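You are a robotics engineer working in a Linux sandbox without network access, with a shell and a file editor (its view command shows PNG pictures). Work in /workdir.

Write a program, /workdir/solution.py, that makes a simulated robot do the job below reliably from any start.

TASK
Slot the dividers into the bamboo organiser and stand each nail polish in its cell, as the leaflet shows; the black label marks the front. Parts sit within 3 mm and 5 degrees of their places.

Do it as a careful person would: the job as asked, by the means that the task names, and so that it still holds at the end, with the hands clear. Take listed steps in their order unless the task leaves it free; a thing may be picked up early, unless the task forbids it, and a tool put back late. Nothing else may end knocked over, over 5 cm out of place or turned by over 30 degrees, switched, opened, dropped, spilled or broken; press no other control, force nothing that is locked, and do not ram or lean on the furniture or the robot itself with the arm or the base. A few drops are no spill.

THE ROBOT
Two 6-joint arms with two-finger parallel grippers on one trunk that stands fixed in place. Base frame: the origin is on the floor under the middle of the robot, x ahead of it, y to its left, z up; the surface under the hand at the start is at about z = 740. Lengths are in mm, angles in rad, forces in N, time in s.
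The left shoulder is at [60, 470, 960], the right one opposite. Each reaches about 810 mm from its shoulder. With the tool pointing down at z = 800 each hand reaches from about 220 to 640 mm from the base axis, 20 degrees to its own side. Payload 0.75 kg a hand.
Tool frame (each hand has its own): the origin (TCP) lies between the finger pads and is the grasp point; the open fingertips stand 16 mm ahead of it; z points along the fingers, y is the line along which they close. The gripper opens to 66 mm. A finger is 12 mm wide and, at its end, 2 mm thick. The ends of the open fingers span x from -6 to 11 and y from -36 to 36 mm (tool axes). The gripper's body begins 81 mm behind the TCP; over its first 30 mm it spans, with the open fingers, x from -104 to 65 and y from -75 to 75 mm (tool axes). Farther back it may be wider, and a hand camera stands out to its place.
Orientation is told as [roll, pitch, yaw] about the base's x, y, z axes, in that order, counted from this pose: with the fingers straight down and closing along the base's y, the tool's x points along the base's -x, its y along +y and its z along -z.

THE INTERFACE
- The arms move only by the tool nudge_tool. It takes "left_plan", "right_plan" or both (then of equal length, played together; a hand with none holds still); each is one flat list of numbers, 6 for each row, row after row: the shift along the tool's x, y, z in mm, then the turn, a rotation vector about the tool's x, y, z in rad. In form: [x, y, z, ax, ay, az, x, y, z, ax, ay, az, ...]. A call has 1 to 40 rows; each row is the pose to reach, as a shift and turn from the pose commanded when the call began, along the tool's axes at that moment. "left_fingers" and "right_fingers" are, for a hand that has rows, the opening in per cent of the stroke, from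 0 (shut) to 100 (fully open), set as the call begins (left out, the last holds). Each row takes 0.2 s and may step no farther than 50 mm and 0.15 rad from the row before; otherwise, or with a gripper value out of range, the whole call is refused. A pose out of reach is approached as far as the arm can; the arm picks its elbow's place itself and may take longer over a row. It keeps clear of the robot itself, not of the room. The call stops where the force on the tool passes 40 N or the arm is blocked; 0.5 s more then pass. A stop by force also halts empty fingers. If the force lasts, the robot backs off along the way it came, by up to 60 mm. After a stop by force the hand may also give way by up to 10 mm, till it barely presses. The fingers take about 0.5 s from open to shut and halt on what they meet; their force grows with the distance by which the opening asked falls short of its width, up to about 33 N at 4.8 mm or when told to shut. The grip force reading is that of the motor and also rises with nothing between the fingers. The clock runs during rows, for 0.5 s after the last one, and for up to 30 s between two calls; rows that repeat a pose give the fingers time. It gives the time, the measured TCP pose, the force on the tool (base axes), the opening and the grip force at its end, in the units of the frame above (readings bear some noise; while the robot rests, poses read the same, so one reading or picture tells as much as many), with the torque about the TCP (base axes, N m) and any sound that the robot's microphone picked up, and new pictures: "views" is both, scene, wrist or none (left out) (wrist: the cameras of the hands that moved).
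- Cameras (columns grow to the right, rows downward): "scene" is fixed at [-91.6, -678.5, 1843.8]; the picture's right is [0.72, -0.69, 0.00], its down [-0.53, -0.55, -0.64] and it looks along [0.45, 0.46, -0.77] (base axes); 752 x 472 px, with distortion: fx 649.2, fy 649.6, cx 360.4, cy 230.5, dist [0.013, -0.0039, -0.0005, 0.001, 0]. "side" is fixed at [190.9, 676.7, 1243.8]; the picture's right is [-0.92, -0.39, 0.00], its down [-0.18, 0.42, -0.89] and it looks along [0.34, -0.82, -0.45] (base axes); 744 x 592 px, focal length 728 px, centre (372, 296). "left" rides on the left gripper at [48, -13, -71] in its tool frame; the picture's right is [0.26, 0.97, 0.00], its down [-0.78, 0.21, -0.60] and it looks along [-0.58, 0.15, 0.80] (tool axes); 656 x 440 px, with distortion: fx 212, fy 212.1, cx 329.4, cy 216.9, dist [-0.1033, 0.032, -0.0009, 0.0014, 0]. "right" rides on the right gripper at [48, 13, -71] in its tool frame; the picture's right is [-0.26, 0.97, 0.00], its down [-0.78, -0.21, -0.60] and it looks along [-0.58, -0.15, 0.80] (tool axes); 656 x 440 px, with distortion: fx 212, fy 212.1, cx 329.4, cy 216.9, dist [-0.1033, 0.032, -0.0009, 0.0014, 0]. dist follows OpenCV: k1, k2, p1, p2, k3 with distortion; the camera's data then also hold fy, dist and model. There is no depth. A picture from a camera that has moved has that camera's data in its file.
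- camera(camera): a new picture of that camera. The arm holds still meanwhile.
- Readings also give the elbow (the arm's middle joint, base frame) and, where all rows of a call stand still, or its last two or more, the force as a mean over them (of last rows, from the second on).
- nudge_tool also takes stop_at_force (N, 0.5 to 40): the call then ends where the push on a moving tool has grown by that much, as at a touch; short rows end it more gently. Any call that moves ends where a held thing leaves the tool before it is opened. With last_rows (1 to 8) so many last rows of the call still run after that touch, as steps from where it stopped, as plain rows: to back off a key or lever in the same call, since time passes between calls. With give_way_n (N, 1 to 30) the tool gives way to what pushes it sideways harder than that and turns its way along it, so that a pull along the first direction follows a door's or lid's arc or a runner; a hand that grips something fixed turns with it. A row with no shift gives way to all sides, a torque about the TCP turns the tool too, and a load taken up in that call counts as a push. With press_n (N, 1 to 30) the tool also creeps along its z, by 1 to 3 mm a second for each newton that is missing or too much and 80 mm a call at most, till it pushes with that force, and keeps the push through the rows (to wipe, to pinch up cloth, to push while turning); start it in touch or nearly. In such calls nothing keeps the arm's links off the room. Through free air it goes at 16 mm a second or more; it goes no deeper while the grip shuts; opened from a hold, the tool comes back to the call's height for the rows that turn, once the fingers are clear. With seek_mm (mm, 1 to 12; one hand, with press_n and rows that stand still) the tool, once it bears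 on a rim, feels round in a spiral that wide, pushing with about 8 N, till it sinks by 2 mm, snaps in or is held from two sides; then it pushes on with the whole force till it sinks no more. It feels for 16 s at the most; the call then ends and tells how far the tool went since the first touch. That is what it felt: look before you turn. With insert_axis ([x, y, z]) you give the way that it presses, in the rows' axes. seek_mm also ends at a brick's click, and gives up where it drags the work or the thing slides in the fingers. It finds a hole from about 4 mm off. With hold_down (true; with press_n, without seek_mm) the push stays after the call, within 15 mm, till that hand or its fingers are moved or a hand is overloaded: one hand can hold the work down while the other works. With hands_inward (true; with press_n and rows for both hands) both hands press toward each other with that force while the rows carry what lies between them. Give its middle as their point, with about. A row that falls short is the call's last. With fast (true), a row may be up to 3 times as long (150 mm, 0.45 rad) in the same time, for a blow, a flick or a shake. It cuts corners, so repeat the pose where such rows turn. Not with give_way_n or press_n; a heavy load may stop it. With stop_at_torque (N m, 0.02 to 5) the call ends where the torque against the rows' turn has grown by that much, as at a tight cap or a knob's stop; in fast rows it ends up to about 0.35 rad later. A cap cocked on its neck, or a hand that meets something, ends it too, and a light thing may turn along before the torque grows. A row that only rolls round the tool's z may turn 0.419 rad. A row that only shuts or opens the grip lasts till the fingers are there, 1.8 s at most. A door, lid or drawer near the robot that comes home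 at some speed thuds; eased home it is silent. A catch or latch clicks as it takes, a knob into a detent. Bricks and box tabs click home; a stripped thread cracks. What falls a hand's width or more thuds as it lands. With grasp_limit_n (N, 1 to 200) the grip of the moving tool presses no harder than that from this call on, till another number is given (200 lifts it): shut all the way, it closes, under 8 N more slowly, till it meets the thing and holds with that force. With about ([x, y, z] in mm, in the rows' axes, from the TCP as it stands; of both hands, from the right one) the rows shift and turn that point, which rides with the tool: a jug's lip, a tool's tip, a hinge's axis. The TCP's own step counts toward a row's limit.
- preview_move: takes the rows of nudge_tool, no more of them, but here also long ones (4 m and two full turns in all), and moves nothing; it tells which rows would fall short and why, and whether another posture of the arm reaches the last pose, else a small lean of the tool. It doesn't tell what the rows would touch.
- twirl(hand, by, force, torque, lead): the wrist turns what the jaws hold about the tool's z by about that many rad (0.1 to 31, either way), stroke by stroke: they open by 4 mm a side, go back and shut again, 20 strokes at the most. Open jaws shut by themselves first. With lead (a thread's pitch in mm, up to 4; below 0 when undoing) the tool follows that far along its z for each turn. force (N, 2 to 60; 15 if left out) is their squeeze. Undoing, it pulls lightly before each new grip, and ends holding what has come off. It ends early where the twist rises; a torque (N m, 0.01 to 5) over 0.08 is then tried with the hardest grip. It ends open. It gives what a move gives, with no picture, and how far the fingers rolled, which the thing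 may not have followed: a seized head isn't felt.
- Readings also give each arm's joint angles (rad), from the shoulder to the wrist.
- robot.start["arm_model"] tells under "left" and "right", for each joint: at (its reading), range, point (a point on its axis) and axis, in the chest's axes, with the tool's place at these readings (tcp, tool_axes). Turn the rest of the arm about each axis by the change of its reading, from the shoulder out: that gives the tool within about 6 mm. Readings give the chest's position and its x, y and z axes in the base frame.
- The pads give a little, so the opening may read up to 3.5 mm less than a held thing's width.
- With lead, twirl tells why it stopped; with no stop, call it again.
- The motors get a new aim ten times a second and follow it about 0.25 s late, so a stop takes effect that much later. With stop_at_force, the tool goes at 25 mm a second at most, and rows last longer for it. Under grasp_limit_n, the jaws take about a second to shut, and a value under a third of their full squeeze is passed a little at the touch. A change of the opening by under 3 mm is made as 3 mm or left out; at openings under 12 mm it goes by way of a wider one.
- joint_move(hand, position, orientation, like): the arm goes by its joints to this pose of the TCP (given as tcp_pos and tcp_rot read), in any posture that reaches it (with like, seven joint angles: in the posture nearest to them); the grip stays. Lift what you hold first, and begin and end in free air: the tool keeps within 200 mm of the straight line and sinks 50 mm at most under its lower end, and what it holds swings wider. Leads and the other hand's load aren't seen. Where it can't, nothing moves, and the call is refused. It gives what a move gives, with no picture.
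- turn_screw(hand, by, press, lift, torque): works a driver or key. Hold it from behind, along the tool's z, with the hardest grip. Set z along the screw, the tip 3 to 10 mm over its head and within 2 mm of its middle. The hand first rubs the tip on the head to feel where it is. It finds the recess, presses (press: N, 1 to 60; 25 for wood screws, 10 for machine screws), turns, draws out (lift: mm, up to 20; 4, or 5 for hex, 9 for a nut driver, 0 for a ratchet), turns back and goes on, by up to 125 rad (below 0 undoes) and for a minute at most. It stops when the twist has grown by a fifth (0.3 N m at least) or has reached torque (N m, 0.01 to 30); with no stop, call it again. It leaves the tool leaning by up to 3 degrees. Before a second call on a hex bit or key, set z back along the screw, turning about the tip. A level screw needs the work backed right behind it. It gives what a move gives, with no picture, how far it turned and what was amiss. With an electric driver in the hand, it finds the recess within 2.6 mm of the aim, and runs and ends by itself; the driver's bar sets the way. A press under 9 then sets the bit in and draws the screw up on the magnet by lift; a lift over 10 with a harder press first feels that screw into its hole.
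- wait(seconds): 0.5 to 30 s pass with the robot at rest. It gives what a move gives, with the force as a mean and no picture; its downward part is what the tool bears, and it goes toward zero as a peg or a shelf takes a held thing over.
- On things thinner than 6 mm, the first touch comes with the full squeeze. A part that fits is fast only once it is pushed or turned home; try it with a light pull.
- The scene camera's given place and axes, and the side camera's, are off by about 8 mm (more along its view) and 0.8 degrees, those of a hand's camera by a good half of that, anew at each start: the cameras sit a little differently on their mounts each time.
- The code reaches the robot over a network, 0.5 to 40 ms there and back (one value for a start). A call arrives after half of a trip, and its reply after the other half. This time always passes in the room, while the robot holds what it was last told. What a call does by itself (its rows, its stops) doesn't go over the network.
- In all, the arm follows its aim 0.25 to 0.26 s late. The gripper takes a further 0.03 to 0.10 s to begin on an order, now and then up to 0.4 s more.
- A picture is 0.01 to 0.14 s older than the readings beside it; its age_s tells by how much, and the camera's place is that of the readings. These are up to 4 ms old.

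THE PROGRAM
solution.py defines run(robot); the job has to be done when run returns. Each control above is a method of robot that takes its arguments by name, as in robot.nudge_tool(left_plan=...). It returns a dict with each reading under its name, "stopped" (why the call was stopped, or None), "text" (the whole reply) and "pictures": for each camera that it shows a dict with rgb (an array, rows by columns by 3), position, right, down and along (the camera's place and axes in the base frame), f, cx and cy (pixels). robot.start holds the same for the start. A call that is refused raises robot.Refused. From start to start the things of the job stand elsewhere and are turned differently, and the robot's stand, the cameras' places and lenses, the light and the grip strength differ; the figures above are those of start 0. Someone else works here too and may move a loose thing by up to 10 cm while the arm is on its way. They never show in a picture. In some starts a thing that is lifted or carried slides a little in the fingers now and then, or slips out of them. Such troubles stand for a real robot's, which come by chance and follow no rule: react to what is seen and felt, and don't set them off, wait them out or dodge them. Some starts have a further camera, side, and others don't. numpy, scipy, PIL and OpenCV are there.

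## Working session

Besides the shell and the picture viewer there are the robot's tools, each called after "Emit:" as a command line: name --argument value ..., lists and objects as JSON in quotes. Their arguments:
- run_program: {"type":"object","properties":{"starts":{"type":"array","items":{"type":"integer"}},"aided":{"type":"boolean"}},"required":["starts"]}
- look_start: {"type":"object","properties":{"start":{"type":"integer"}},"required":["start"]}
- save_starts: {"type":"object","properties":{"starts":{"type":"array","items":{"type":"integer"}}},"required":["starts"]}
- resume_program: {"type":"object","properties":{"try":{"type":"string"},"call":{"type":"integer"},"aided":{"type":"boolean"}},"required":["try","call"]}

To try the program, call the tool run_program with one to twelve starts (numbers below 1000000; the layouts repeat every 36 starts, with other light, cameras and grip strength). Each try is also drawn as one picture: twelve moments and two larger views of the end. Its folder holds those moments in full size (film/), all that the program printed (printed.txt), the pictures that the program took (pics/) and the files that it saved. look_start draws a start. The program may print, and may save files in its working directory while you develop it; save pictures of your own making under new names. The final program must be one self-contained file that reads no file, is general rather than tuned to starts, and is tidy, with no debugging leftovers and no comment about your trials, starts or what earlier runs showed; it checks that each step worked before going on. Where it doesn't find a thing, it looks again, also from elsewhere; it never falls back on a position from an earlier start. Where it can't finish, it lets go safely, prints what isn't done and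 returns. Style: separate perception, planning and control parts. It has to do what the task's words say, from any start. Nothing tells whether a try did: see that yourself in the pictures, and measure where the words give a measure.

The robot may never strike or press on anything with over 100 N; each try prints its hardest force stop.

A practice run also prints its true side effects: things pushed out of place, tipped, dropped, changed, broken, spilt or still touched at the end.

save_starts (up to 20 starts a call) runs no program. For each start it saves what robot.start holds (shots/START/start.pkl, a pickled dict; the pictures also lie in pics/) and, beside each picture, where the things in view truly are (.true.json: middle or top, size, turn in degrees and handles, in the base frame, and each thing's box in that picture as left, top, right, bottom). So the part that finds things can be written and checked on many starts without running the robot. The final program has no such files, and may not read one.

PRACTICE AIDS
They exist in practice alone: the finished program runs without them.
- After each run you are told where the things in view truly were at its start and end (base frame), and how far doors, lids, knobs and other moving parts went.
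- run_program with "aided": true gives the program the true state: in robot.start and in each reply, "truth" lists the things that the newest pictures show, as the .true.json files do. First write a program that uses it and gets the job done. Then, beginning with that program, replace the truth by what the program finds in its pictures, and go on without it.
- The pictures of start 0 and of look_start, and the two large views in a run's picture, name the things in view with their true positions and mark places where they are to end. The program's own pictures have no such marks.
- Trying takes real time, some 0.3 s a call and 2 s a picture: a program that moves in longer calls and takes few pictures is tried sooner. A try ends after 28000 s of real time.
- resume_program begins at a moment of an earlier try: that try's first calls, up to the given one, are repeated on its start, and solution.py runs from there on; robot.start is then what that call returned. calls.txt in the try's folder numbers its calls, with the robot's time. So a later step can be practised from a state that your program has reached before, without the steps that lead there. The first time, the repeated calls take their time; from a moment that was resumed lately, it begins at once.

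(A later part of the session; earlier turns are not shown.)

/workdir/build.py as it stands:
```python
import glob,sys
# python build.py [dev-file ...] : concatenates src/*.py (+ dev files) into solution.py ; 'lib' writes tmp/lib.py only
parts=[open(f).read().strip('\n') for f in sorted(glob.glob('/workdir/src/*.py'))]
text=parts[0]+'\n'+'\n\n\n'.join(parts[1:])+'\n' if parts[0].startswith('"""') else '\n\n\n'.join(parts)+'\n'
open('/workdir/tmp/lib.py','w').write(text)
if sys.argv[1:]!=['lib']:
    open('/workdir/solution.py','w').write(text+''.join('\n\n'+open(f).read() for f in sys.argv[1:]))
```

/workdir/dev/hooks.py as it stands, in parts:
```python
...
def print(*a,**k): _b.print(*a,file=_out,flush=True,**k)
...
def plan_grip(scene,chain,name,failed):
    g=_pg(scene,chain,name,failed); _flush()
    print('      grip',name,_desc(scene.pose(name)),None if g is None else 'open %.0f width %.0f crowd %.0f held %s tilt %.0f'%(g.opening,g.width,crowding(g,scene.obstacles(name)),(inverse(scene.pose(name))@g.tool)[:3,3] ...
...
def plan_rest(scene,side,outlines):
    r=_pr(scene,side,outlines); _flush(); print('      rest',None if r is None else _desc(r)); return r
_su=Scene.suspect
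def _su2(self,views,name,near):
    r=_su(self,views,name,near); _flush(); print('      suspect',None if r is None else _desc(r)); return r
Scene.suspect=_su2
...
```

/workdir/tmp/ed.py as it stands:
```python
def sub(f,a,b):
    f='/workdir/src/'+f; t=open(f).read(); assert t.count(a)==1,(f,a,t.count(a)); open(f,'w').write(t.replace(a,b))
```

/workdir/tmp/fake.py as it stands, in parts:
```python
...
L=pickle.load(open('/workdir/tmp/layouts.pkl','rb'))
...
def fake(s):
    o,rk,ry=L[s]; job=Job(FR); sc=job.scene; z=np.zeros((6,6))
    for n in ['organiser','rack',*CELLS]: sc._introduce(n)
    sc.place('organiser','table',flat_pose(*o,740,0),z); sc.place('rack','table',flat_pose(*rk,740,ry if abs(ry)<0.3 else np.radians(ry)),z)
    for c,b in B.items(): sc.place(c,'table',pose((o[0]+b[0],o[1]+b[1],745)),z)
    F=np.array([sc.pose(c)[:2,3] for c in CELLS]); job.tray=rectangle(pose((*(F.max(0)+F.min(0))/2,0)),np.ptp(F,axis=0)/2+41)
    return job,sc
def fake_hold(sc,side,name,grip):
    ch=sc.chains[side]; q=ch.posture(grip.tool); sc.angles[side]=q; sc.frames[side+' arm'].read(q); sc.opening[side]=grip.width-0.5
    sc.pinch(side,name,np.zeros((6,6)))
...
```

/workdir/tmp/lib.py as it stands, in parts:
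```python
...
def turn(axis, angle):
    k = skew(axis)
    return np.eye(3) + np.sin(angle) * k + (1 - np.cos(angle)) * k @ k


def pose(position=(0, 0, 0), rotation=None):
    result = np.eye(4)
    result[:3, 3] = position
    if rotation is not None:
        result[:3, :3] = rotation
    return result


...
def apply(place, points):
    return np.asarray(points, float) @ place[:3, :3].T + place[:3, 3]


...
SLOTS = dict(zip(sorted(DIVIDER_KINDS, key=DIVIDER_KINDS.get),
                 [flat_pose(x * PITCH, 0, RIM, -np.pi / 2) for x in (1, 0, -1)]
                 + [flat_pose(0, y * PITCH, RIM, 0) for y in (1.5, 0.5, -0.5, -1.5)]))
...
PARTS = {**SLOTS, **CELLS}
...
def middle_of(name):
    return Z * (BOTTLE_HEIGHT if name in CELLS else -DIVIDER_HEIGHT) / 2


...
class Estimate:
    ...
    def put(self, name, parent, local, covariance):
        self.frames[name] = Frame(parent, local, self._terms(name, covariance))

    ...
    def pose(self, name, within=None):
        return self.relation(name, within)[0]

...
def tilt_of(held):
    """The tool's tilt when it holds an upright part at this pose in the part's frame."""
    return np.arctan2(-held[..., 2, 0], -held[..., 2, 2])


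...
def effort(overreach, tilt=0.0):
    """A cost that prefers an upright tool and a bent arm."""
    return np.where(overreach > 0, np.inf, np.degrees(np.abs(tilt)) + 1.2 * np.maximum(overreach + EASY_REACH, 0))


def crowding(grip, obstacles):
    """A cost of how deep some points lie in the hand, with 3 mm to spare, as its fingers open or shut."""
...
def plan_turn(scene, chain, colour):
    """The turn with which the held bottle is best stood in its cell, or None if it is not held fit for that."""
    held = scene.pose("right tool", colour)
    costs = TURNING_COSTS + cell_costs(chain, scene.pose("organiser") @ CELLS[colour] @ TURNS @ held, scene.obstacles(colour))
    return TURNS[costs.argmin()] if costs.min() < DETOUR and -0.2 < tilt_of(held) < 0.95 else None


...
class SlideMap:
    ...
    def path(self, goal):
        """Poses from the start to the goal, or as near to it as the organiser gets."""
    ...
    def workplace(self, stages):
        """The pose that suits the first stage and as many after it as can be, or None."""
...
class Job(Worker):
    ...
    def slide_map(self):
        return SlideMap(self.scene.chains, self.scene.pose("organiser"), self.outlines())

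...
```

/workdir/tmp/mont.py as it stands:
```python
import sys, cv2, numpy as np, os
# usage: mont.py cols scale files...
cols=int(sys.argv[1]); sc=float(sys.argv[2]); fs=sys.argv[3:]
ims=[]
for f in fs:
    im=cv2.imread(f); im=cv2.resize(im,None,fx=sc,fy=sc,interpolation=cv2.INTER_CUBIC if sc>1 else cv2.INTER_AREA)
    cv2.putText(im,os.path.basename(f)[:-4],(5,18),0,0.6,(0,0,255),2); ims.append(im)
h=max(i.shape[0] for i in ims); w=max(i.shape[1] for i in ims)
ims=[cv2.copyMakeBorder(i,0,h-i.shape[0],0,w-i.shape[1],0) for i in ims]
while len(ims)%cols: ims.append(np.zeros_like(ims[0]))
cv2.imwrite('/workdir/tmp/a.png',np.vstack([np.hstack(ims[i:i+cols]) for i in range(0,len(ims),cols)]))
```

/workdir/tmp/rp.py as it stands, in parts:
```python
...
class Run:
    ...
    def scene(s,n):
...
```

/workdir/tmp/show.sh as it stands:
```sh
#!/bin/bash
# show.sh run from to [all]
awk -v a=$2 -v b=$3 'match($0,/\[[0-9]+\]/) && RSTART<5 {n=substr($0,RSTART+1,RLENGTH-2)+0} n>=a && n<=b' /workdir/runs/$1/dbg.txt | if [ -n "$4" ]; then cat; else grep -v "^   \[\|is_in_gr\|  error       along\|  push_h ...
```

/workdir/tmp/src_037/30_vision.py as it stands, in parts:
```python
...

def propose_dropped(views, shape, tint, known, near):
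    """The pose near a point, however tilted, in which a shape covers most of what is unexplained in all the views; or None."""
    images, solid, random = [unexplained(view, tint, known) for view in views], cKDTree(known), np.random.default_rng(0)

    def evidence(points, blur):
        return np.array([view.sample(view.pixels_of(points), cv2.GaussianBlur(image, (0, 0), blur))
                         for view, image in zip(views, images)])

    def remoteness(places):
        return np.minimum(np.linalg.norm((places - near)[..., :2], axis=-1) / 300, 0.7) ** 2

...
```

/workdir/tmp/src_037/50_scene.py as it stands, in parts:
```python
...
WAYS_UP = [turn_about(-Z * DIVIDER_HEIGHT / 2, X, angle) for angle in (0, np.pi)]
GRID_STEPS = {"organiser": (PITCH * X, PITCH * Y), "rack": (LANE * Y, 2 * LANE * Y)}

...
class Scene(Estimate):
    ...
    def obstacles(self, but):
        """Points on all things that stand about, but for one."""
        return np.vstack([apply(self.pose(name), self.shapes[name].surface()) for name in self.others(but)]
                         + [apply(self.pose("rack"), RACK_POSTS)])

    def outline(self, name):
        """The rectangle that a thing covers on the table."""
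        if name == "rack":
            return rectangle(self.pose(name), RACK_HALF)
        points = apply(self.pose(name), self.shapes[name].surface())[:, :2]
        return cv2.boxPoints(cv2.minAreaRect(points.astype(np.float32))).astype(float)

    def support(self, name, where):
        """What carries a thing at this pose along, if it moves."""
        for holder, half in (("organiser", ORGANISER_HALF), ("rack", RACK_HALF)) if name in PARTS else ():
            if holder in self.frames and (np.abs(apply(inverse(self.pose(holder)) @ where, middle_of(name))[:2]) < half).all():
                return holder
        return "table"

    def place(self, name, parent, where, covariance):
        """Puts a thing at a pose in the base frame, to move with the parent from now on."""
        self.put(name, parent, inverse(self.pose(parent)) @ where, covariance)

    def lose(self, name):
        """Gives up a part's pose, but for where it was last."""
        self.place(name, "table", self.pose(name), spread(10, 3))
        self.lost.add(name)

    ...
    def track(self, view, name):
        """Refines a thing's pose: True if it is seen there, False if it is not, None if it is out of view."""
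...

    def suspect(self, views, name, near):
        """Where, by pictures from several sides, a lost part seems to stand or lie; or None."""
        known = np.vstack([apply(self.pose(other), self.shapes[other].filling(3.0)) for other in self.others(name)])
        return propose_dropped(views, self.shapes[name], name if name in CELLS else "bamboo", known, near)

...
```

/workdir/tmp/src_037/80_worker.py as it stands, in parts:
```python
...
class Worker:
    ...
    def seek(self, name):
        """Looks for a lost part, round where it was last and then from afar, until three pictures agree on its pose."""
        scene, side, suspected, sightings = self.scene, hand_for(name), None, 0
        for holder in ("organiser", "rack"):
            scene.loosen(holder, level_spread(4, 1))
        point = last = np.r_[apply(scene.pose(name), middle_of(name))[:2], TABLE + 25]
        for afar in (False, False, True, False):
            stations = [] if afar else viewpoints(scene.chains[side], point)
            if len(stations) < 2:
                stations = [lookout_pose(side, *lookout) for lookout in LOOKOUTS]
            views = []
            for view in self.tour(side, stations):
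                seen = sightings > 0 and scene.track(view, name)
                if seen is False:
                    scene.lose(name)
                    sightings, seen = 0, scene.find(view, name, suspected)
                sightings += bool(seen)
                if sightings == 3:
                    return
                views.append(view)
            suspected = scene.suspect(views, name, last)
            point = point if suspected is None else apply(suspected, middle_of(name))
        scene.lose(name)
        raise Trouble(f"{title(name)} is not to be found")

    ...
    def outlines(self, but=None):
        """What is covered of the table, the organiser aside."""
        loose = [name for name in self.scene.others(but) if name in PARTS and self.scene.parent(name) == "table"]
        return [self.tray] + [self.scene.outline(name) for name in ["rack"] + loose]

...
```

View /workdir/tmp/a.png

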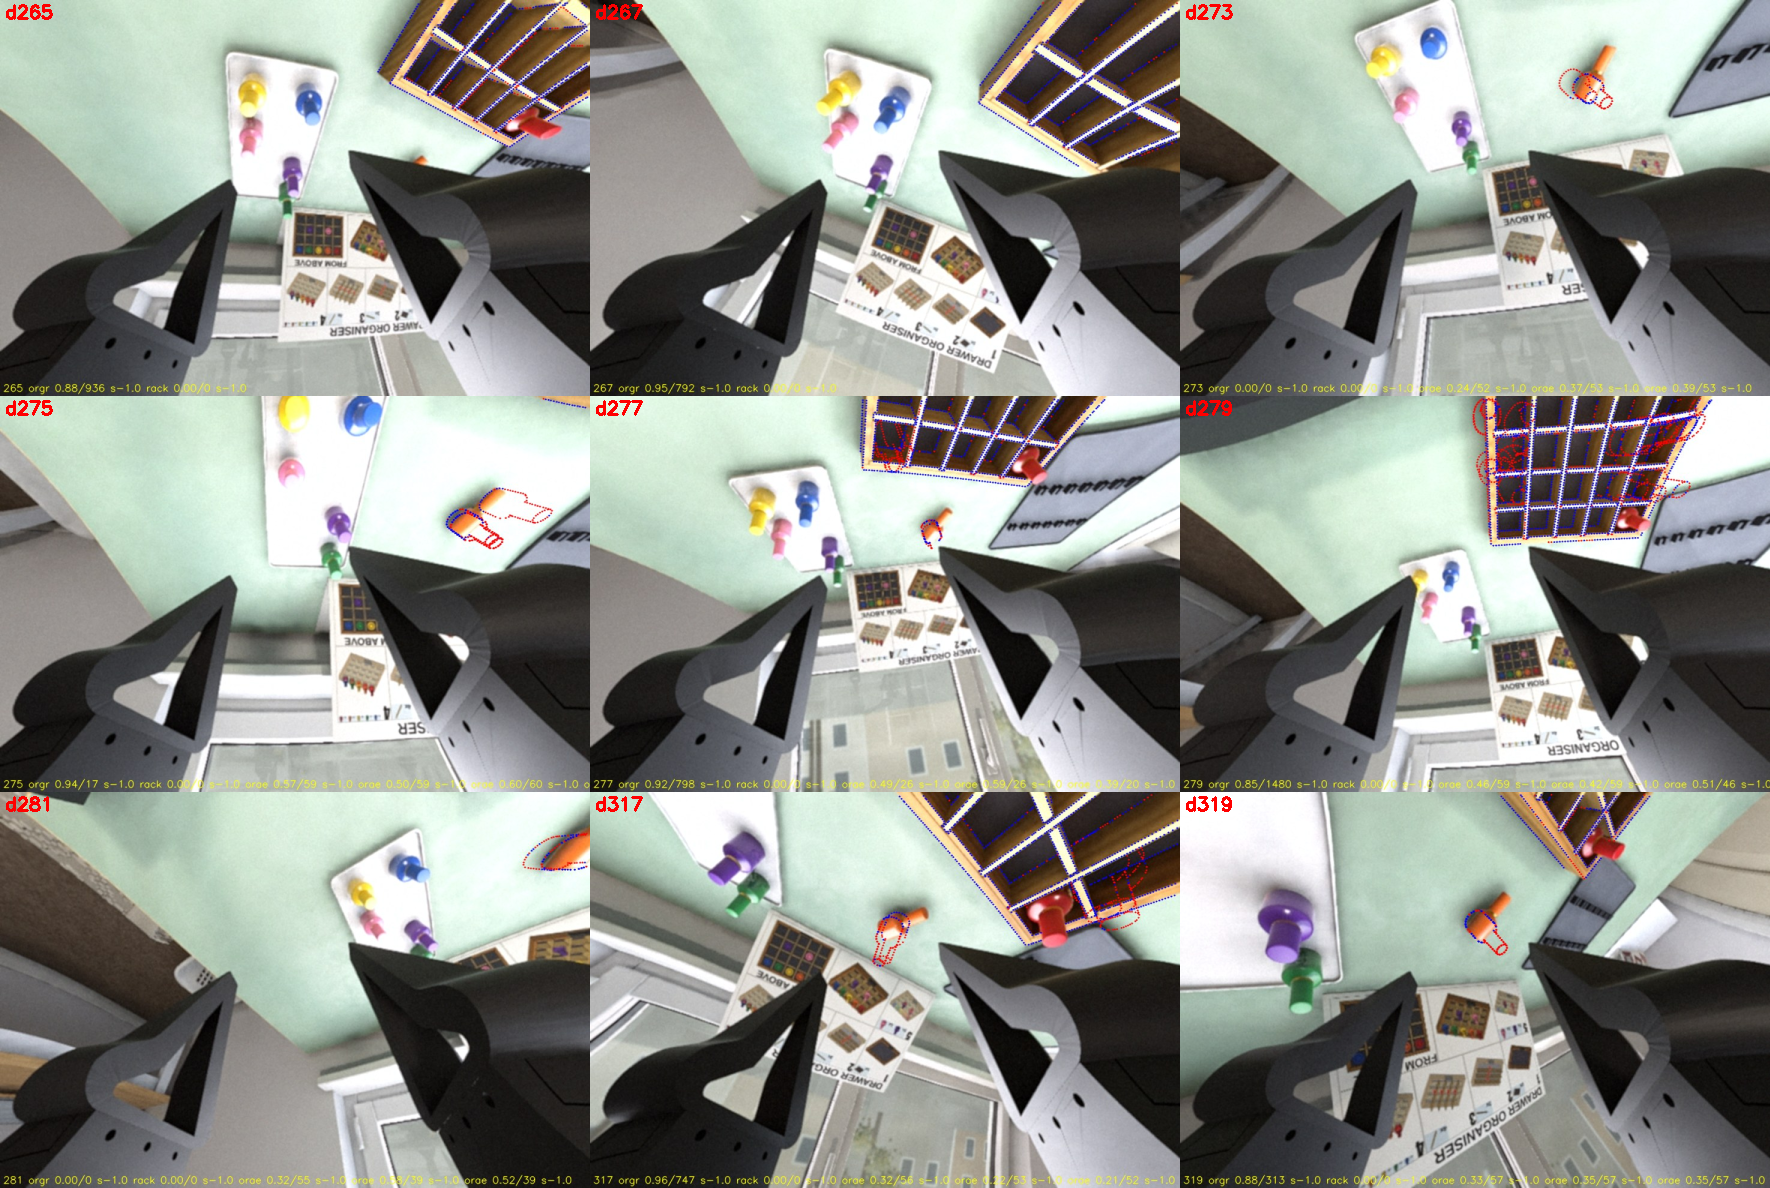

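```bash
cd /workdir && cat > tmp/e2.py <<'EOF'
from ed import sub
sub('30_vision.py','def propose_dropped(views, shape, tint, known, near):','def propose_dropped(views, shape, tint, known, near, radius):')
sub('30_vision.py','axis=-1) / 300, 0.7) ** 2','axis=-1) / radius, 0.7) ** 2')
sub('50_scene.py','def suspect(self, views, name, near):','def suspect(self, views, name, near, radius):')
sub('50_scene.py','"bamboo", known, near)','"bamboo", known, near, radius)')
sub('80_worker.py','''        for afar in (False, False, True, False):
''','''        for afar, radius in zip((False, False, True, False, False), (300, 500, 1200, 1200, 1200)):
''')
sub('80_worker.py','scene.suspect(views, name, last)','scene.suspect(views, name, last, radius)')
EOF
cd tmp && python e2.py && cd .. && sed -i 's/def _su2(self,views,name,near):/def _su2(self,views,name,near,radius):/; s/r=_su(self,views,name,near);/r=_su(self,views,name,near,radius);/' dev/hooks.py && python build.py lib && cat > tmp/t61.py <<'EOF'
from rp import *
R=Run('037_start127'); name='orange'
sc0=R.scene(261)[0]; near=apply(sc0.pose(name),middle_of(name)); print(near)
for ns in ([261,263,265],[267,269,271],[273,275,277,279,281],[301,303,305,307,309]):
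    views=[]
    for n in ns:
        sc,v=R.scene(n); sc.lose(name); sc.track(v,'organiser'); views.append(v)
    for r in (300,500,1200):
        w=sc.suspect(views,name,near,r); print(ns,r,None if w is None else (w[:3,3].round(),w[:3,2].round(2)))
EOF
cd tmp && python t61.py
cat > t62.py <<'EOF'
# far-lying bottles: grip, then rest and grip again until it can go into its cell
from fake import *
z=np.zeros((6,6))
for s in map(int,sys.argv[1:]):
    job,sc=fake(s); ch=sc.chains
    M=job.slide_map(); p=M.path(M.workplace(['bottles'])); sc.place('organiser','table',p[-1],z)
    for n in SLOTS: sc.put(n,'organiser',PARTS[n],z)
    o=L[s][0]
    for xy in ((566,-28),(680,o[1]-400),(450,o[1]-470),(250,-300),(650,o[1]-120)):
        for yaw in range(0,360,45):
            name='orange'; t0=time.time(); out='%d %s %3d:'%(s,xy,yaw)
            sc.place(name,'table',pose((*xy,758),turn(Z,np.radians(yaw))@turn(Y,np.pi/2))@pose(-middle_of(name)),z)
            for k in range(4):
                g=plan_grip(sc,ch['right'],name,[])
                if g is None: out+=' NONE'; break
                c=crowding(g,sc.obstacles(name)); fake_hold(sc,'right',name,g); out+=' | t%.0f o%d c%.0f'%(np.degrees(tilt_of(sc.pose('right tool',name))),g.opening,c)
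                if plan_turn(sc,ch['right'],name) is not None: out+=' OK'; break
                r=plan_rest(sc,'right',job.outlines(name)+[sc.outline('organiser')])
                if r is None: out+=' NOREST'; break
                out+=' rest %s %s'%(r[:2,3].round(),r[:3,2].round(1)); sc.place(name,sc.support(name,r),r,z)
            print(out,'%.0fs'%(time.time()-t0),flush=True)
EOF
python t62.py 19
```

```text
[ 524.49 -258.46  881.09]
[261, 263, 265] 300 None
[261, 263, 265] 500 None
[261, 263, 265] 1200 (array([558., -91., 804.]), array([-0.29,  0.8 , -0.53]))
[267, 269, 271] 300 None
[267, 269, 271] 500 None
[267, 269, 271] 1200 (array([ 546., -126.,  829.]), array([-0.27,  0.79, -0.56]))
[273, 275, 277, 279, 281] 300 None
[273, 275, 277, 279, 281] 500 (array([599., -49., 754.]), array([-0.91,  0.38,  0.16]))
[273, 275, 277, 279, 281] 1200 (array([600., -49., 755.]), array([-0.91,  0.4 ,  0.12]))
[301, 303, 305, 307, 309] 300 None
[301, 303, 305, 307, 309] 500 (array([599., -49., 755.]), array([-0.91,  0.4 ,  0.14]))
[301, 303, 305, 307, 309] 1200 (array([599., -49., 755.]), array([-0.91,  0.4 ,  0.12]))
19 (566, -28)   0: | t120 o37 c0 rest [ 323. -346.] [-0.2  1.   0. ] | t65 o44 c0 rest [ 490. -448.] [ 0. -0.  1.] | t20 o44 c0 OK 4s
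19 (566, -28)  45: NONE 0s
19 (566, -28)  90: | t110 o34 c0 rest [ 323. -346.] [-0.2  1.  -0. ] | t65 o44 c0 rest [ 490. -448.] [ 0. -0.  1.] | t20 o44 c0 OK 4s
19 (566, -28) 135: | t70 o34 c28 rest [ 490. -448.] [ 0. -0.  1.] | t20 o44 c0 OK 2s
19 (566, -28) 180: | t-40 o44 c0 rest [ 315. -308.] [-0. -0.  1.] | t20 o44 c0 OK 2s
19 (566, -28) 225: | t-50 o44 c0 rest [ 350. -448.] [0. 0. 1.] | t20 o44 c0 OK 2s
19 (566, -28) 270: | t-45 o40 c0 rest [ 350. -448.] [-0. -0.  1.] | t20 o44 c0 OK 2s
19 (566, -28) 315: | t70 o34 c0 rest [ 490. -448.] [ 0. -0.  1.] | t20 o44 c0 OK 2s
19 (680, -440.0)   0: | t110 o44 c0 rest [ 323. -346.] [-0.2  1.   0. ] | t65 o44 c0 rest [ 490. -448.] [ 0. -0.  1.] | t20 o44 c0 OK 4s
19 (680, -440.0)  45: | t105 o40 c0 rest [ 323. -346.] [-0.2  1.   0. ] | t65 o44 c0 rest [ 490. -448.] [-0.  0.  1.] | t20 o44 c0 OK 4s
19 (680, -440.0)  90: | t90 o40 c0 rest [ 323. -346.] [-0.2  1.   0. ] | t65 o44 c0 rest [ 490. -448.] [-0.  0.  1.] | t20 o44 c0 OK 5s
19 (680, -440.0) 135: | t-70 o44 c0 rest [ 307. -270.] [ 0.2 -1.   0. ] | t-45 o44 c0 rest [ 350. -448.] [-0. -0.  1.] | t20 o44 c0 OK 4s
19 (680, -440.0) 180: | t55 o40 c0 rest [ 315. -308.] [-0. -0.  1.] | t20 o44 c0 OK 2s
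19 (680, -440.0) 225: | t-40 o44 c0 rest [ 315. -308.] [-0. -0.  1.] | t20 o44 c0 OK 2s
19 (680, -440.0) 270: | t60 o37 c0 rest [ 490. -448.] [-0.  0.  1.] | t20 o44 c0 OK 2s
19 (680, -440.0) 315: | t105 o40 c0 rest [ 323. -346.] [-0.2  1.   0. ] | t65 o44 c0 rest [ 490. -448.] [-0.  0.  1.] | t20 o44 c0 OK 4s
19 (450, -510.0)   0: | t50 o44 c0 OK 0s
19 (450, -510.0)  45: | t60 o44 c0 rest [ 490. -448.] [-0.  0.  1.] | t20 o44 c0 OK 2s
19 (450, -510.0)  90: | t-45 o44 c0 rest [ 350. -448.] [0. 0. 1.] | t20 o44 c0 OK 2s
19 (450, -510.0) 135: | t-50 o40 c0 rest [ 350. -448.] [0. 0. 1.] | t20 o44 c0 OK 2s
19 (450, -510.0) 180: | t70 o37 c0 rest [ 490. -448.] [-0.  0.  1.] | t20 o44 c0 OK 2s
19 (450, -510.0) 225: | t-50 o44 c0 rest [ 350. -448.] [-0. -0.  1.] | t20 o44 c0 OK 2s
19 (450, -510.0) 270: | t50 o44 c0 OK 0s
19 (450, -510.0) 315: | t50 o44 c0 OK 0s
19 (250, -300)   0: | t60 o44 c0 rest [ 490. -448.] [-0.  0.  1.] | t20 o44 c0 OK 2s
19 (250, -300)  45: | t65 o44 c0 rest [ 490. -448.] [ 0. -0.  1.] | t20 o44 c0 OK 2s
19 (250, -300)  90: | t65 o40 c0 rest [ 490. -448.] [-0.  0.  1.] | t20 o44 c0 OK 2s
19 (250, -300) 135: | t90 o44 c0 rest [ 323. -346.] [-0.2  1.  -0. ] | t65 o44 c0 rest [ 490. -448.] [ 0. -0.  1.] | t20 o44 c0 OK 4s
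19 (250, -300) 180: | t-100 o44 c0 rest [ 307. -270.] [ 0.2 -1.   0. ] | t-45 o44 c0 rest [ 350. -448.] [-0. -0.  1.] | t20 o44 c0 OK 4s
19 (250, -300) 225: | t-100 o44 c0 rest [ 307. -270.] [ 0.2 -1.   0. ] | t-45 o44 c0 rest [ 350. -448.] [-0. -0.  1.] | t20 o44 c0 OK 4s
19 (250, -300) 270: | t-50 o37 c0 rest [ 350. -448.] [-0. -0.  1.] | t20 o44 c0 OK 2s
19 (250, -300) 315: | t50 o44 c0 OK 0s
19 (650, -160.0)   0: | t120 o40 c7 rest [ 323. -346.] [-0.2  1.   0. ] | t65 o44 c0 rest [ 490. -448.] [-0.  0.  1.] | t20 o44 c0 OK 4s
19 (650, -160.0)  45: | t120 o40 c0 rest [ 323. -346.] [-0.2  1.  -0. ] | t65 o44 c0 rest [ 490. -448.] [-0.  0.  1.] | t20 o44 c0 OK 4s
19 (650, -160.0)  90: | t95 o34 c0 rest [ 323. -346.] [-0.2  1.  -0. ] | t65 o44 c0 rest [ 490. -448.] [ 0. -0.  1.] | t20 o44 c0 OK 4s
19 (650, -160.0) 135: | t-70 o37 c0 rest [ 307. -270.] [ 0.2 -1.   0. ] | t-45 o44 c0 rest [ 350. -448.] [0. 0. 1.] | t20 o44 c0 OK 4s
19 (650, -160.0) 180: | t-40 o44 c0 rest [ 315. -308.] [-0. -0.  1.] | t20 o44 c0 OK 2s
19 (650, -160.0) 225: | t65 o34 c37 rest [ 490. -448.] [ 0. -0.  1.] | t20 o44 c0 OK 2s
19 (650, -160.0) 270: | t-90 o34 c0 rest [ 307. -270.] [ 0.2 -1.  -0. ] | t-45 o44 c0 rest [ 350. -448.] [-0. -0.  1.] | t20 o44 c0 OK 4s
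19 (650, -160.0) 315: | t120 o34 c0 rest [ 323. -346.] [-0.2  1.  -0. ] | t65 o44 c0 rest [ 490. -448.] [ 0. -0.  1.] | t20 o44 c0 OK 4s
```

```bash
cd /workdir && cat > dev/opts.json <<'EOF'
[{},
 {"only":["orange","yellow","green"],"drop":{"orange":[["base",570,-70,795,40,30,50]],"yellow":[["base",680,-470,800,0,35,-50]],"green":[["base",540,-60,800,45,30,-50]]}},
 {"only":["orange","yellow","green"],"drop":{"orange":[["base",660,-480,800,0,35,50]],"yellow":[["base",560,-40,840,45,35,-40]],"green":[["base",600,-130,850,30,30,40]]}}]
EOF
echo 0 > dev/counter; python build.py dev/hooks.py && python tmp/lint.py
```

```text
unused def run
unused arg effect place
2381 lines; longer than 120/130/140: [60, 0, 0]
```

Emit:
run_program --starts '[127,150,155]'

```text
start 127: the program ran to its end; ended at 714 s after 364 calls; force stops 0; side effects: none; picture: runs/038_start127/film.png
truly, at the start (base frame, mm): long divider middle [558.0, 338.0, 765.0], turned -2.0 degrees; long divider middle [557.0, 272.0, 765.0], turned -2.0 degrees; long divider middle [555.0, 206.0, 765.0], turned -2.0 degrees; short divider middle [559.0, 371.0, 765.0], turned -2.0 degrees; short divider middle [558.0, 305.0, 765.0], turned -2.0 degrees; short divider middle [556.0, 239.0, 765.0], turned -2.0 degrees; short divider middle [554.0, 173.0, 765.0], turned -2.0 degrees; nail polish bottle middle [592.0, -337.0, 784.0], turned -90.0 degrees; nail polish bottle middle [528.0, -263.0, 784.0], turned -90.0 degrees; nail polish bottle middle [464.0, -337.0, 784.0], turned -90.0 degrees; nail polish bottle middle [656.0, -263.0, 784.0], turned -90.0 degrees; nail polish bottle middle [464.0, -263.0, 784.0], turned -90.0 degrees; nail polish bottle middle [528.0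, -337.0, 784.0], turned -90.0 degrees; nail polish bottle middle [592.0, -263.0, 784.0], turned -90.0 degrees; bamboo organiser middle [540.0, -40.0, 763.0], turned -90.0 degrees; white tray middle [560.0, -300.0, 745.0], turned -90.0 degrees
truly, at the end (base frame, mm): long divider middle [558.0, 338.0, 765.0], turned -2.0 degrees; long divider middle [557.0, 272.0, 765.0], turned -2.0 degrees; long divider middle [555.0, 206.0, 765.0], turned -2.0 degrees; short divider middle [559.0, 371.0, 765.0], turned -2.0 degrees; short divider middle [558.0, 305.0, 765.0], turned -2.0 degrees; short divider middle [556.0, 239.0, 765.0], turned -2.0 degrees; short divider middle [554.0, 173.0, 765.0], turned -2.0 degrees; nail polish bottle middle [592.0, -337.0, 784.0], turned -90.0 degrees; nail polish bottle middle [380.0, -14.0, 785.0], turned 109.0 degrees; nail polish bottle middle [385.0, -65.0, 785.0], turned -180.0 degrees; nail polish bottle middle [606.0, -18.0, 758.0], turned -74.0 degrees; nail polish bottle middle [464.0, -263.0, 784.0], turned -90.0 degrees; nail polish bottle middle [528.0, -337.0, 784.0], turned -90.0 degrees; nail polish bottle middle [592.0, -263.0, 784.0], turned -90.0 degrees; white tray middle [560.0, -300.0, 745.0], turned -90.0 degrees; divider tray middle [557.0, 272.0, 749.0], turned -92.0 degrees
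[34] INJECTED DROP
[37] TROUBLE the orange bottle slipped out of the fingers
[66] TROUBLE the orange bottle cannot be brought to its place as it is held
[99] INJECTED DROP
[102] TROUBLE the yellow bottle slipped out of the fingers
[130] TROUBLE the yellow bottle cannot be brought to its place as it is held
[160] INJECTED DROP
[163] TROUBLE the green bottle slipped out of the fingers
[184] TROUBLE the green bottle slipped out of the fingers
[215] TROUBLE the green bottle is out of reach
[245] TROUBLE the green bottle is out of reach
[263] TROUBLE the green bottle is out of reach
[275] TROUBLE the green bottle is out of reach
[297] TROUBLE the green bottle is out of reach
[309] TROUBLE the green bottle is out of reach
[321] TROUBLE the green bottle is out of reach
[333] TROUBLE the green bottle is out of reach
[351] TROUBLE the green bottle is out of reach
[363] TROUBLE the green bottle is out of reach
Stopped: the green bottle is out of reach. Not in place: long divider 2, long divider 4, long divider 6, short
calls 364 looks 149 real 708 cpu 148

start 150: the program ran to its end; ended at 739 s after 412 calls; force stops 0; side effects: none; picture: runs/038_start150/film.png
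truly, at the start (base frame, mm): long divider middle [565.0, 332.0, 765.0], turned -2.0 degrees; long divider middle [563.0, 266.0, 765.0], turned -2.0 degrees; long divider middle [561.0, 200.0, 765.0], turned -2.0 degrees; short divider middle [566.0, 365.0, 765.0], turned -2.0 degrees; short divider middle [564.0, 299.0, 765.0], turned -2.0 degrees; short divider middle [562.0, 233.0, 765.0], turned -2.0 degrees; short divider middle [560.0, 167.0, 765.0], turned -2.0 degrees; nail polish bottle middle [592.0, -337.0, 784.0], turned -90.0 degrees; nail polish bottle middle [528.0, -263.0, 784.0], turned -90.0 degrees; nail polish bottle middle [464.0, -337.0, 784.0], turned -90.0 degrees; nail polish bottle middle [656.0, -263.0, 784.0], turned -90.0 degrees; nail polish bottle middle [464.0, -263.0, 784.0], turned -90.0 degrees; nail polish bottle middle [528.0, -337.0, 784.0], turned -90.0 degrees; nail polish bottle middle [592.0, -263.0, 784.0], turned -90.0 degrees; bamboo organiser middle [540.0, -40.0, 763.0], turned -90.0 degrees; white tray middle [560.0, -300.0, 745.0], turned -90.0 degrees
truly, at the end (base frame, mm): long divider middle [486.0, -37.0, 766.0], turned -90.0 degrees; long divider middle [537.0, -37.0, 766.0], turned -90.0 degrees; long divider middle [589.0, -37.0, 766.0], turned -90.0 degrees; short divider middle [538.0, -113.0, 766.0], turned 0.0 degrees; short divider middle [538.0, -62.0, 766.0], turned 0.0 degrees; short divider middle [537.0, -11.0, 766.0], turned 0.0 degrees; short divider middle [537.0, 40.0, 766.0], turned 0.0 degrees; nail polish bottle middle [613.0, 64.0, 785.0], turned -90.0 degrees; nail polish bottle middle [613.0, 14.0, 785.0], turned -90.0 degrees; nail polish bottle middle [613.0, -36.0, 785.0],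 turned -90.0 degrees; nail polish bottle middle [613.0, -88.0, 785.0], turned -91.0 degrees; nail polish bottle middle [614.0, -140.0, 785.0], turned -90.0 degrees; nail polish bottle middle [512.0, 13.0, 785.0], turned -90.0 degrees; nail polish bottle middle [512.0, -89.0, 785.0], turned -90.0 degrees; white tray middle [560.0, -300.0, 745.0], turned -90.0 degrees; divider tray middle [563.0, 265.0, 749.0], turned -92.0 degrees
calls 412 looks 147 real 786 cpu 67

start 155: the program ran to its end; ended at 354 s after 196 calls; force stops 0; side effects: none; picture: runs/038_start155/film.png
truly, at the start (base frame, mm): long divider middle [555.0, 390.0, 765.0], turned -2.0 degrees; long divider middle [553.0, 324.0, 765.0], turned -2.0 degrees; long divider middle [551.0, 258.0, 765.0], turned -2.0 degrees; short divider middle [557.0, 423.0, 765.0], turned -2.0 degrees; short divider middle [554.0, 357.0, 765.0], turned -2.0 degrees; short divider middle [552.0, 291.0, 765.0], turned -2.0 degrees; short divider middle [550.0, 225.0, 765.0], turned -2.0 degrees; nail polish bottle middle [592.0, -287.0, 784.0], turned -90.0 degrees; nail polish bottle middle [528.0, -213.0, 784.0], turned -90.0 degrees; nail polish bottle middle [464.0, -287.0, 784.0], turned -90.0 degrees; nail polish bottle middle [656.0, -213.0, 784.0], turned -90.0 degrees; nail polish bottle middle [464.0, -213.0, 784.0], turned -90.0 degrees; nail polish bottle middle [528.0, -287.0, 784.0], turned -90.0 degrees; nail polish bottle middle [592.0, -213.0, 784.0], turned -90.0 degrees; bamboo organiser middle [540.0, 10.0, 763.0], turned -90.0 degrees
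truly, at the end (base frame, mm): long divider middle [555.0, 390.0, 765.0], turned -2.0 degrees; long divider middle [553.0, 324.0, 765.0], turned -2.0 degrees; long divider middle [551.0, 258.0, 765.0], turned -2.0 degrees; short divider middle [557.0, 423.0, 765.0], turned -2.0 degrees; short divider middle [554.0, 357.0, 765.0], turned -2.0 degrees; short divider middle [552.0, 291.0, 765.0], turned -2.0 degrees; short divider middle [550.0, 225.0, 765.0], turned -2.0 degrees; nail polish bottle middle [592.0, -287.0, 784.0], turned -90.0 degrees; nail polish bottle middle [614.0, 59.0, 785.0], turned -72.0 degrees; nail polish bottle middle [615.0, 7.0, 785.0], turned -101.0 degrees; nail polish bottle middle [615.0, -45.0, 785.0], turned -108.0 degrees; nail polish bottle middle [464.0, -213.0, 784.0], turned -90.0 degrees; nail polish bottle middle [528.0, -287.0, 784.0], turned -90.0 degrees; nail polish bottle middle [592.0, -213.0, 784.0], turned -90.0 degrees; divider tray middle [553.0, 324.0, 749.0], turned -92.0 degrees; white tray middle [560.0, -250.0, 745.0], turned -90.0 degrees
[34] INJECTED DROP
[37] TROUBLE the orange bottle slipped out of the fingers
[65] TROUBLE the orange bottle cannot be brought to its place as it is held
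[104] INJECTED DROP
[107] TROUBLE the yellow bottle slipped out of the fingers
[144] INJECTED DROP
[147] TROUBLE the green bottle slipped out of the fingers
calls 196 looks 64 real 342 cpu 34
```

```bash
cd /workdir && tmp/show.sh 038_start127 30 250 | cut -c1-200 | grep -v "error "; python tmp/mont.py 3 0.6 $(ls runs/038_start127/d1[789]*.jpg | head -9)
```

```text
[32] t=58 put_bottle orange
[34] INJECTED DROP
[37] TROUBLE the orange bottle slipped out of the fingers
[38] t=72 seek orange
      suspect [551. -43. 759.] z-axis [ 0.51 -0.85 -0.1 ] x-axis [-0.39 -0.34  0.85]
[50] t=95 take orange
      grip orange [557. -42. 761.] z-axis [ 0.45 -0.89 -0.06] x-axis [-0.43 -0.28  0.86] open 38 width 18 crowd 0 held [ 8. -1. 61.] tilt -64
      grip orange [559. -41. 758.] z-axis [ 0.39 -0.92  0.03] x-axis [-0.48 -0.17  0.86] open 38 width 18 crowd 0 held [ 8. -1. 63.] tilt -48
[59] t=112 put_bottle orange
[59] t=112 set_down right
      rest [ 315. -309.  739.] z-axis [0. 0. 1.] x-axis [-0.27  0.96  0.  ]
[66] TROUBLE the orange bottle cannot be brought to its place as it is held
[66] t=132 take orange
      grip orange [ 315. -309.  739.] z-axis [0. 0. 1.] x-axis [-0.27  0.96  0.  ] open 44 width 18 crowd 0 held [ 0.  0. 69.] tilt 20
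[73] t=143 put_bottle orange
[90] t=170 take yellow
      grip yellow [ 462. -338.  748.] z-axis [-0. -0.  1.] x-axis [1. 0. 0.] open 44 width 18 crowd 0 held [ 0.  0. 69.] tilt 20
[97] t=182 put_bottle yellow
[99] INJECTED DROP
[102] TROUBLE the yellow bottle slipped out of the fingers
[103] t=196 seek yellow
      suspect [ 695. -502.  757.] z-axis [-0.37  0.93  0.02] x-axis [ 0.56  0.24 -0.79]
[115] t=216 take yellow
      grip yellow [ 695. -501.  758.] z-axis [-0.37  0.93  0.07] x-axis [ 0.55  0.28 -0.79] open 41 width 18 crowd 5 held [-7. -3. 63.] tilt -51
[122] t=229 put_bottle yellow
[122] t=229 set_down right
      rest [ 315. -309.  739.] z-axis [0. 0. 1.] x-axis [-0.23 -0.97  0.  ]
[130] TROUBLE the yellow bottle cannot be brought to its place as it is held
[130] t=252 take yellow
      grip yellow [ 315. -309.  739.] z-axis [0. 0. 1.] x-axis [-0.23 -0.97  0.  ] open 44 width 18 crowd 0 held [ 0.  0. 69.] tilt 20
[137] t=267 put_bottle yellow
[151] t=288 take green
      grip green [ 656. -265.  747.] z-axis [-0.  0.  1.] x-axis [1. 0. 0.] open 44 width 18 crowd 0 held [ 0.  0. 69.] tilt 20
[158] t=301 put_bottle green
[160] INJECTED DROP
[163] TROUBLE the green bottle slipped out of the fingers
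[164] t=316 seek green
      suspect [576. -85. 756.] z-axis [-0.83  0.56  0.09] x-axis [0.56 0.8  0.21]
[176] t=337 take green
      grip green [580. -79. 759.] z-axis [-0.88  0.47  0.02] x-axis [0.46 0.86 0.22] open 41 width 18 crowd 41 held [-0. -8. 63.] tilt -49
[183] t=350 put_bottle green
[183] t=350 set_down right
      rest [ 315. -309.  739.] z-axis [-0. -0.  1.] x-axis [-0.98 -0.22 -0.  ]
[184] TROUBLE the green bottle slipped out of the fingers
[187] t=359 seek green
      suspect [597. -17. 751.] z-axis [-0.66 -0.5   0.56] x-axis [ 0.75 -0.52  0.42]
      suspect [591. -22. 747.] z-axis [-0.54 -0.35  0.76] x-axis [-0.83  0.39 -0.41]
      suspect [557. -38. 765.] z-axis [ 0.91  0.3  -0.27] x-axis [0.06 0.57 0.82]
[215] t=419 take green
      grip green [568. -32. 765.] z-axis [ 0.95  0.3  -0.07] x-axis [-0.1   0.52  0.85] None
[215] TROUBLE the green bottle is out of reach
[215] t=419 seek green
      suspect [557. -32. 772.] z-axis [ 0.94  0.12 -0.31] x-axis [ 0.31 -0.66  0.69]
      suspect [558. -33. 771.] z-axis [ 0.94  0.16 -0.3 ] x-axis [ 0.33 -0.68  0.65]
      suspect [555. -39. 767.] z-axis [ 0.92  0.29 -0.27] x-axis [0.06 0.58 0.82]
      suspect [565. -31. 754.] z-axis [0.95 0.23 0.19] x-axis [ 0.1  -0.86  0.5 ]
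[245] t=481 take green
      grip green [568. -34. 766.] z-axis [ 0.94  0.32 -0.07] x-axis [-0.11  0.51  0.85] None
[245] TROUBLE the green bottle is out of reach
[245] t=481 seek green
```

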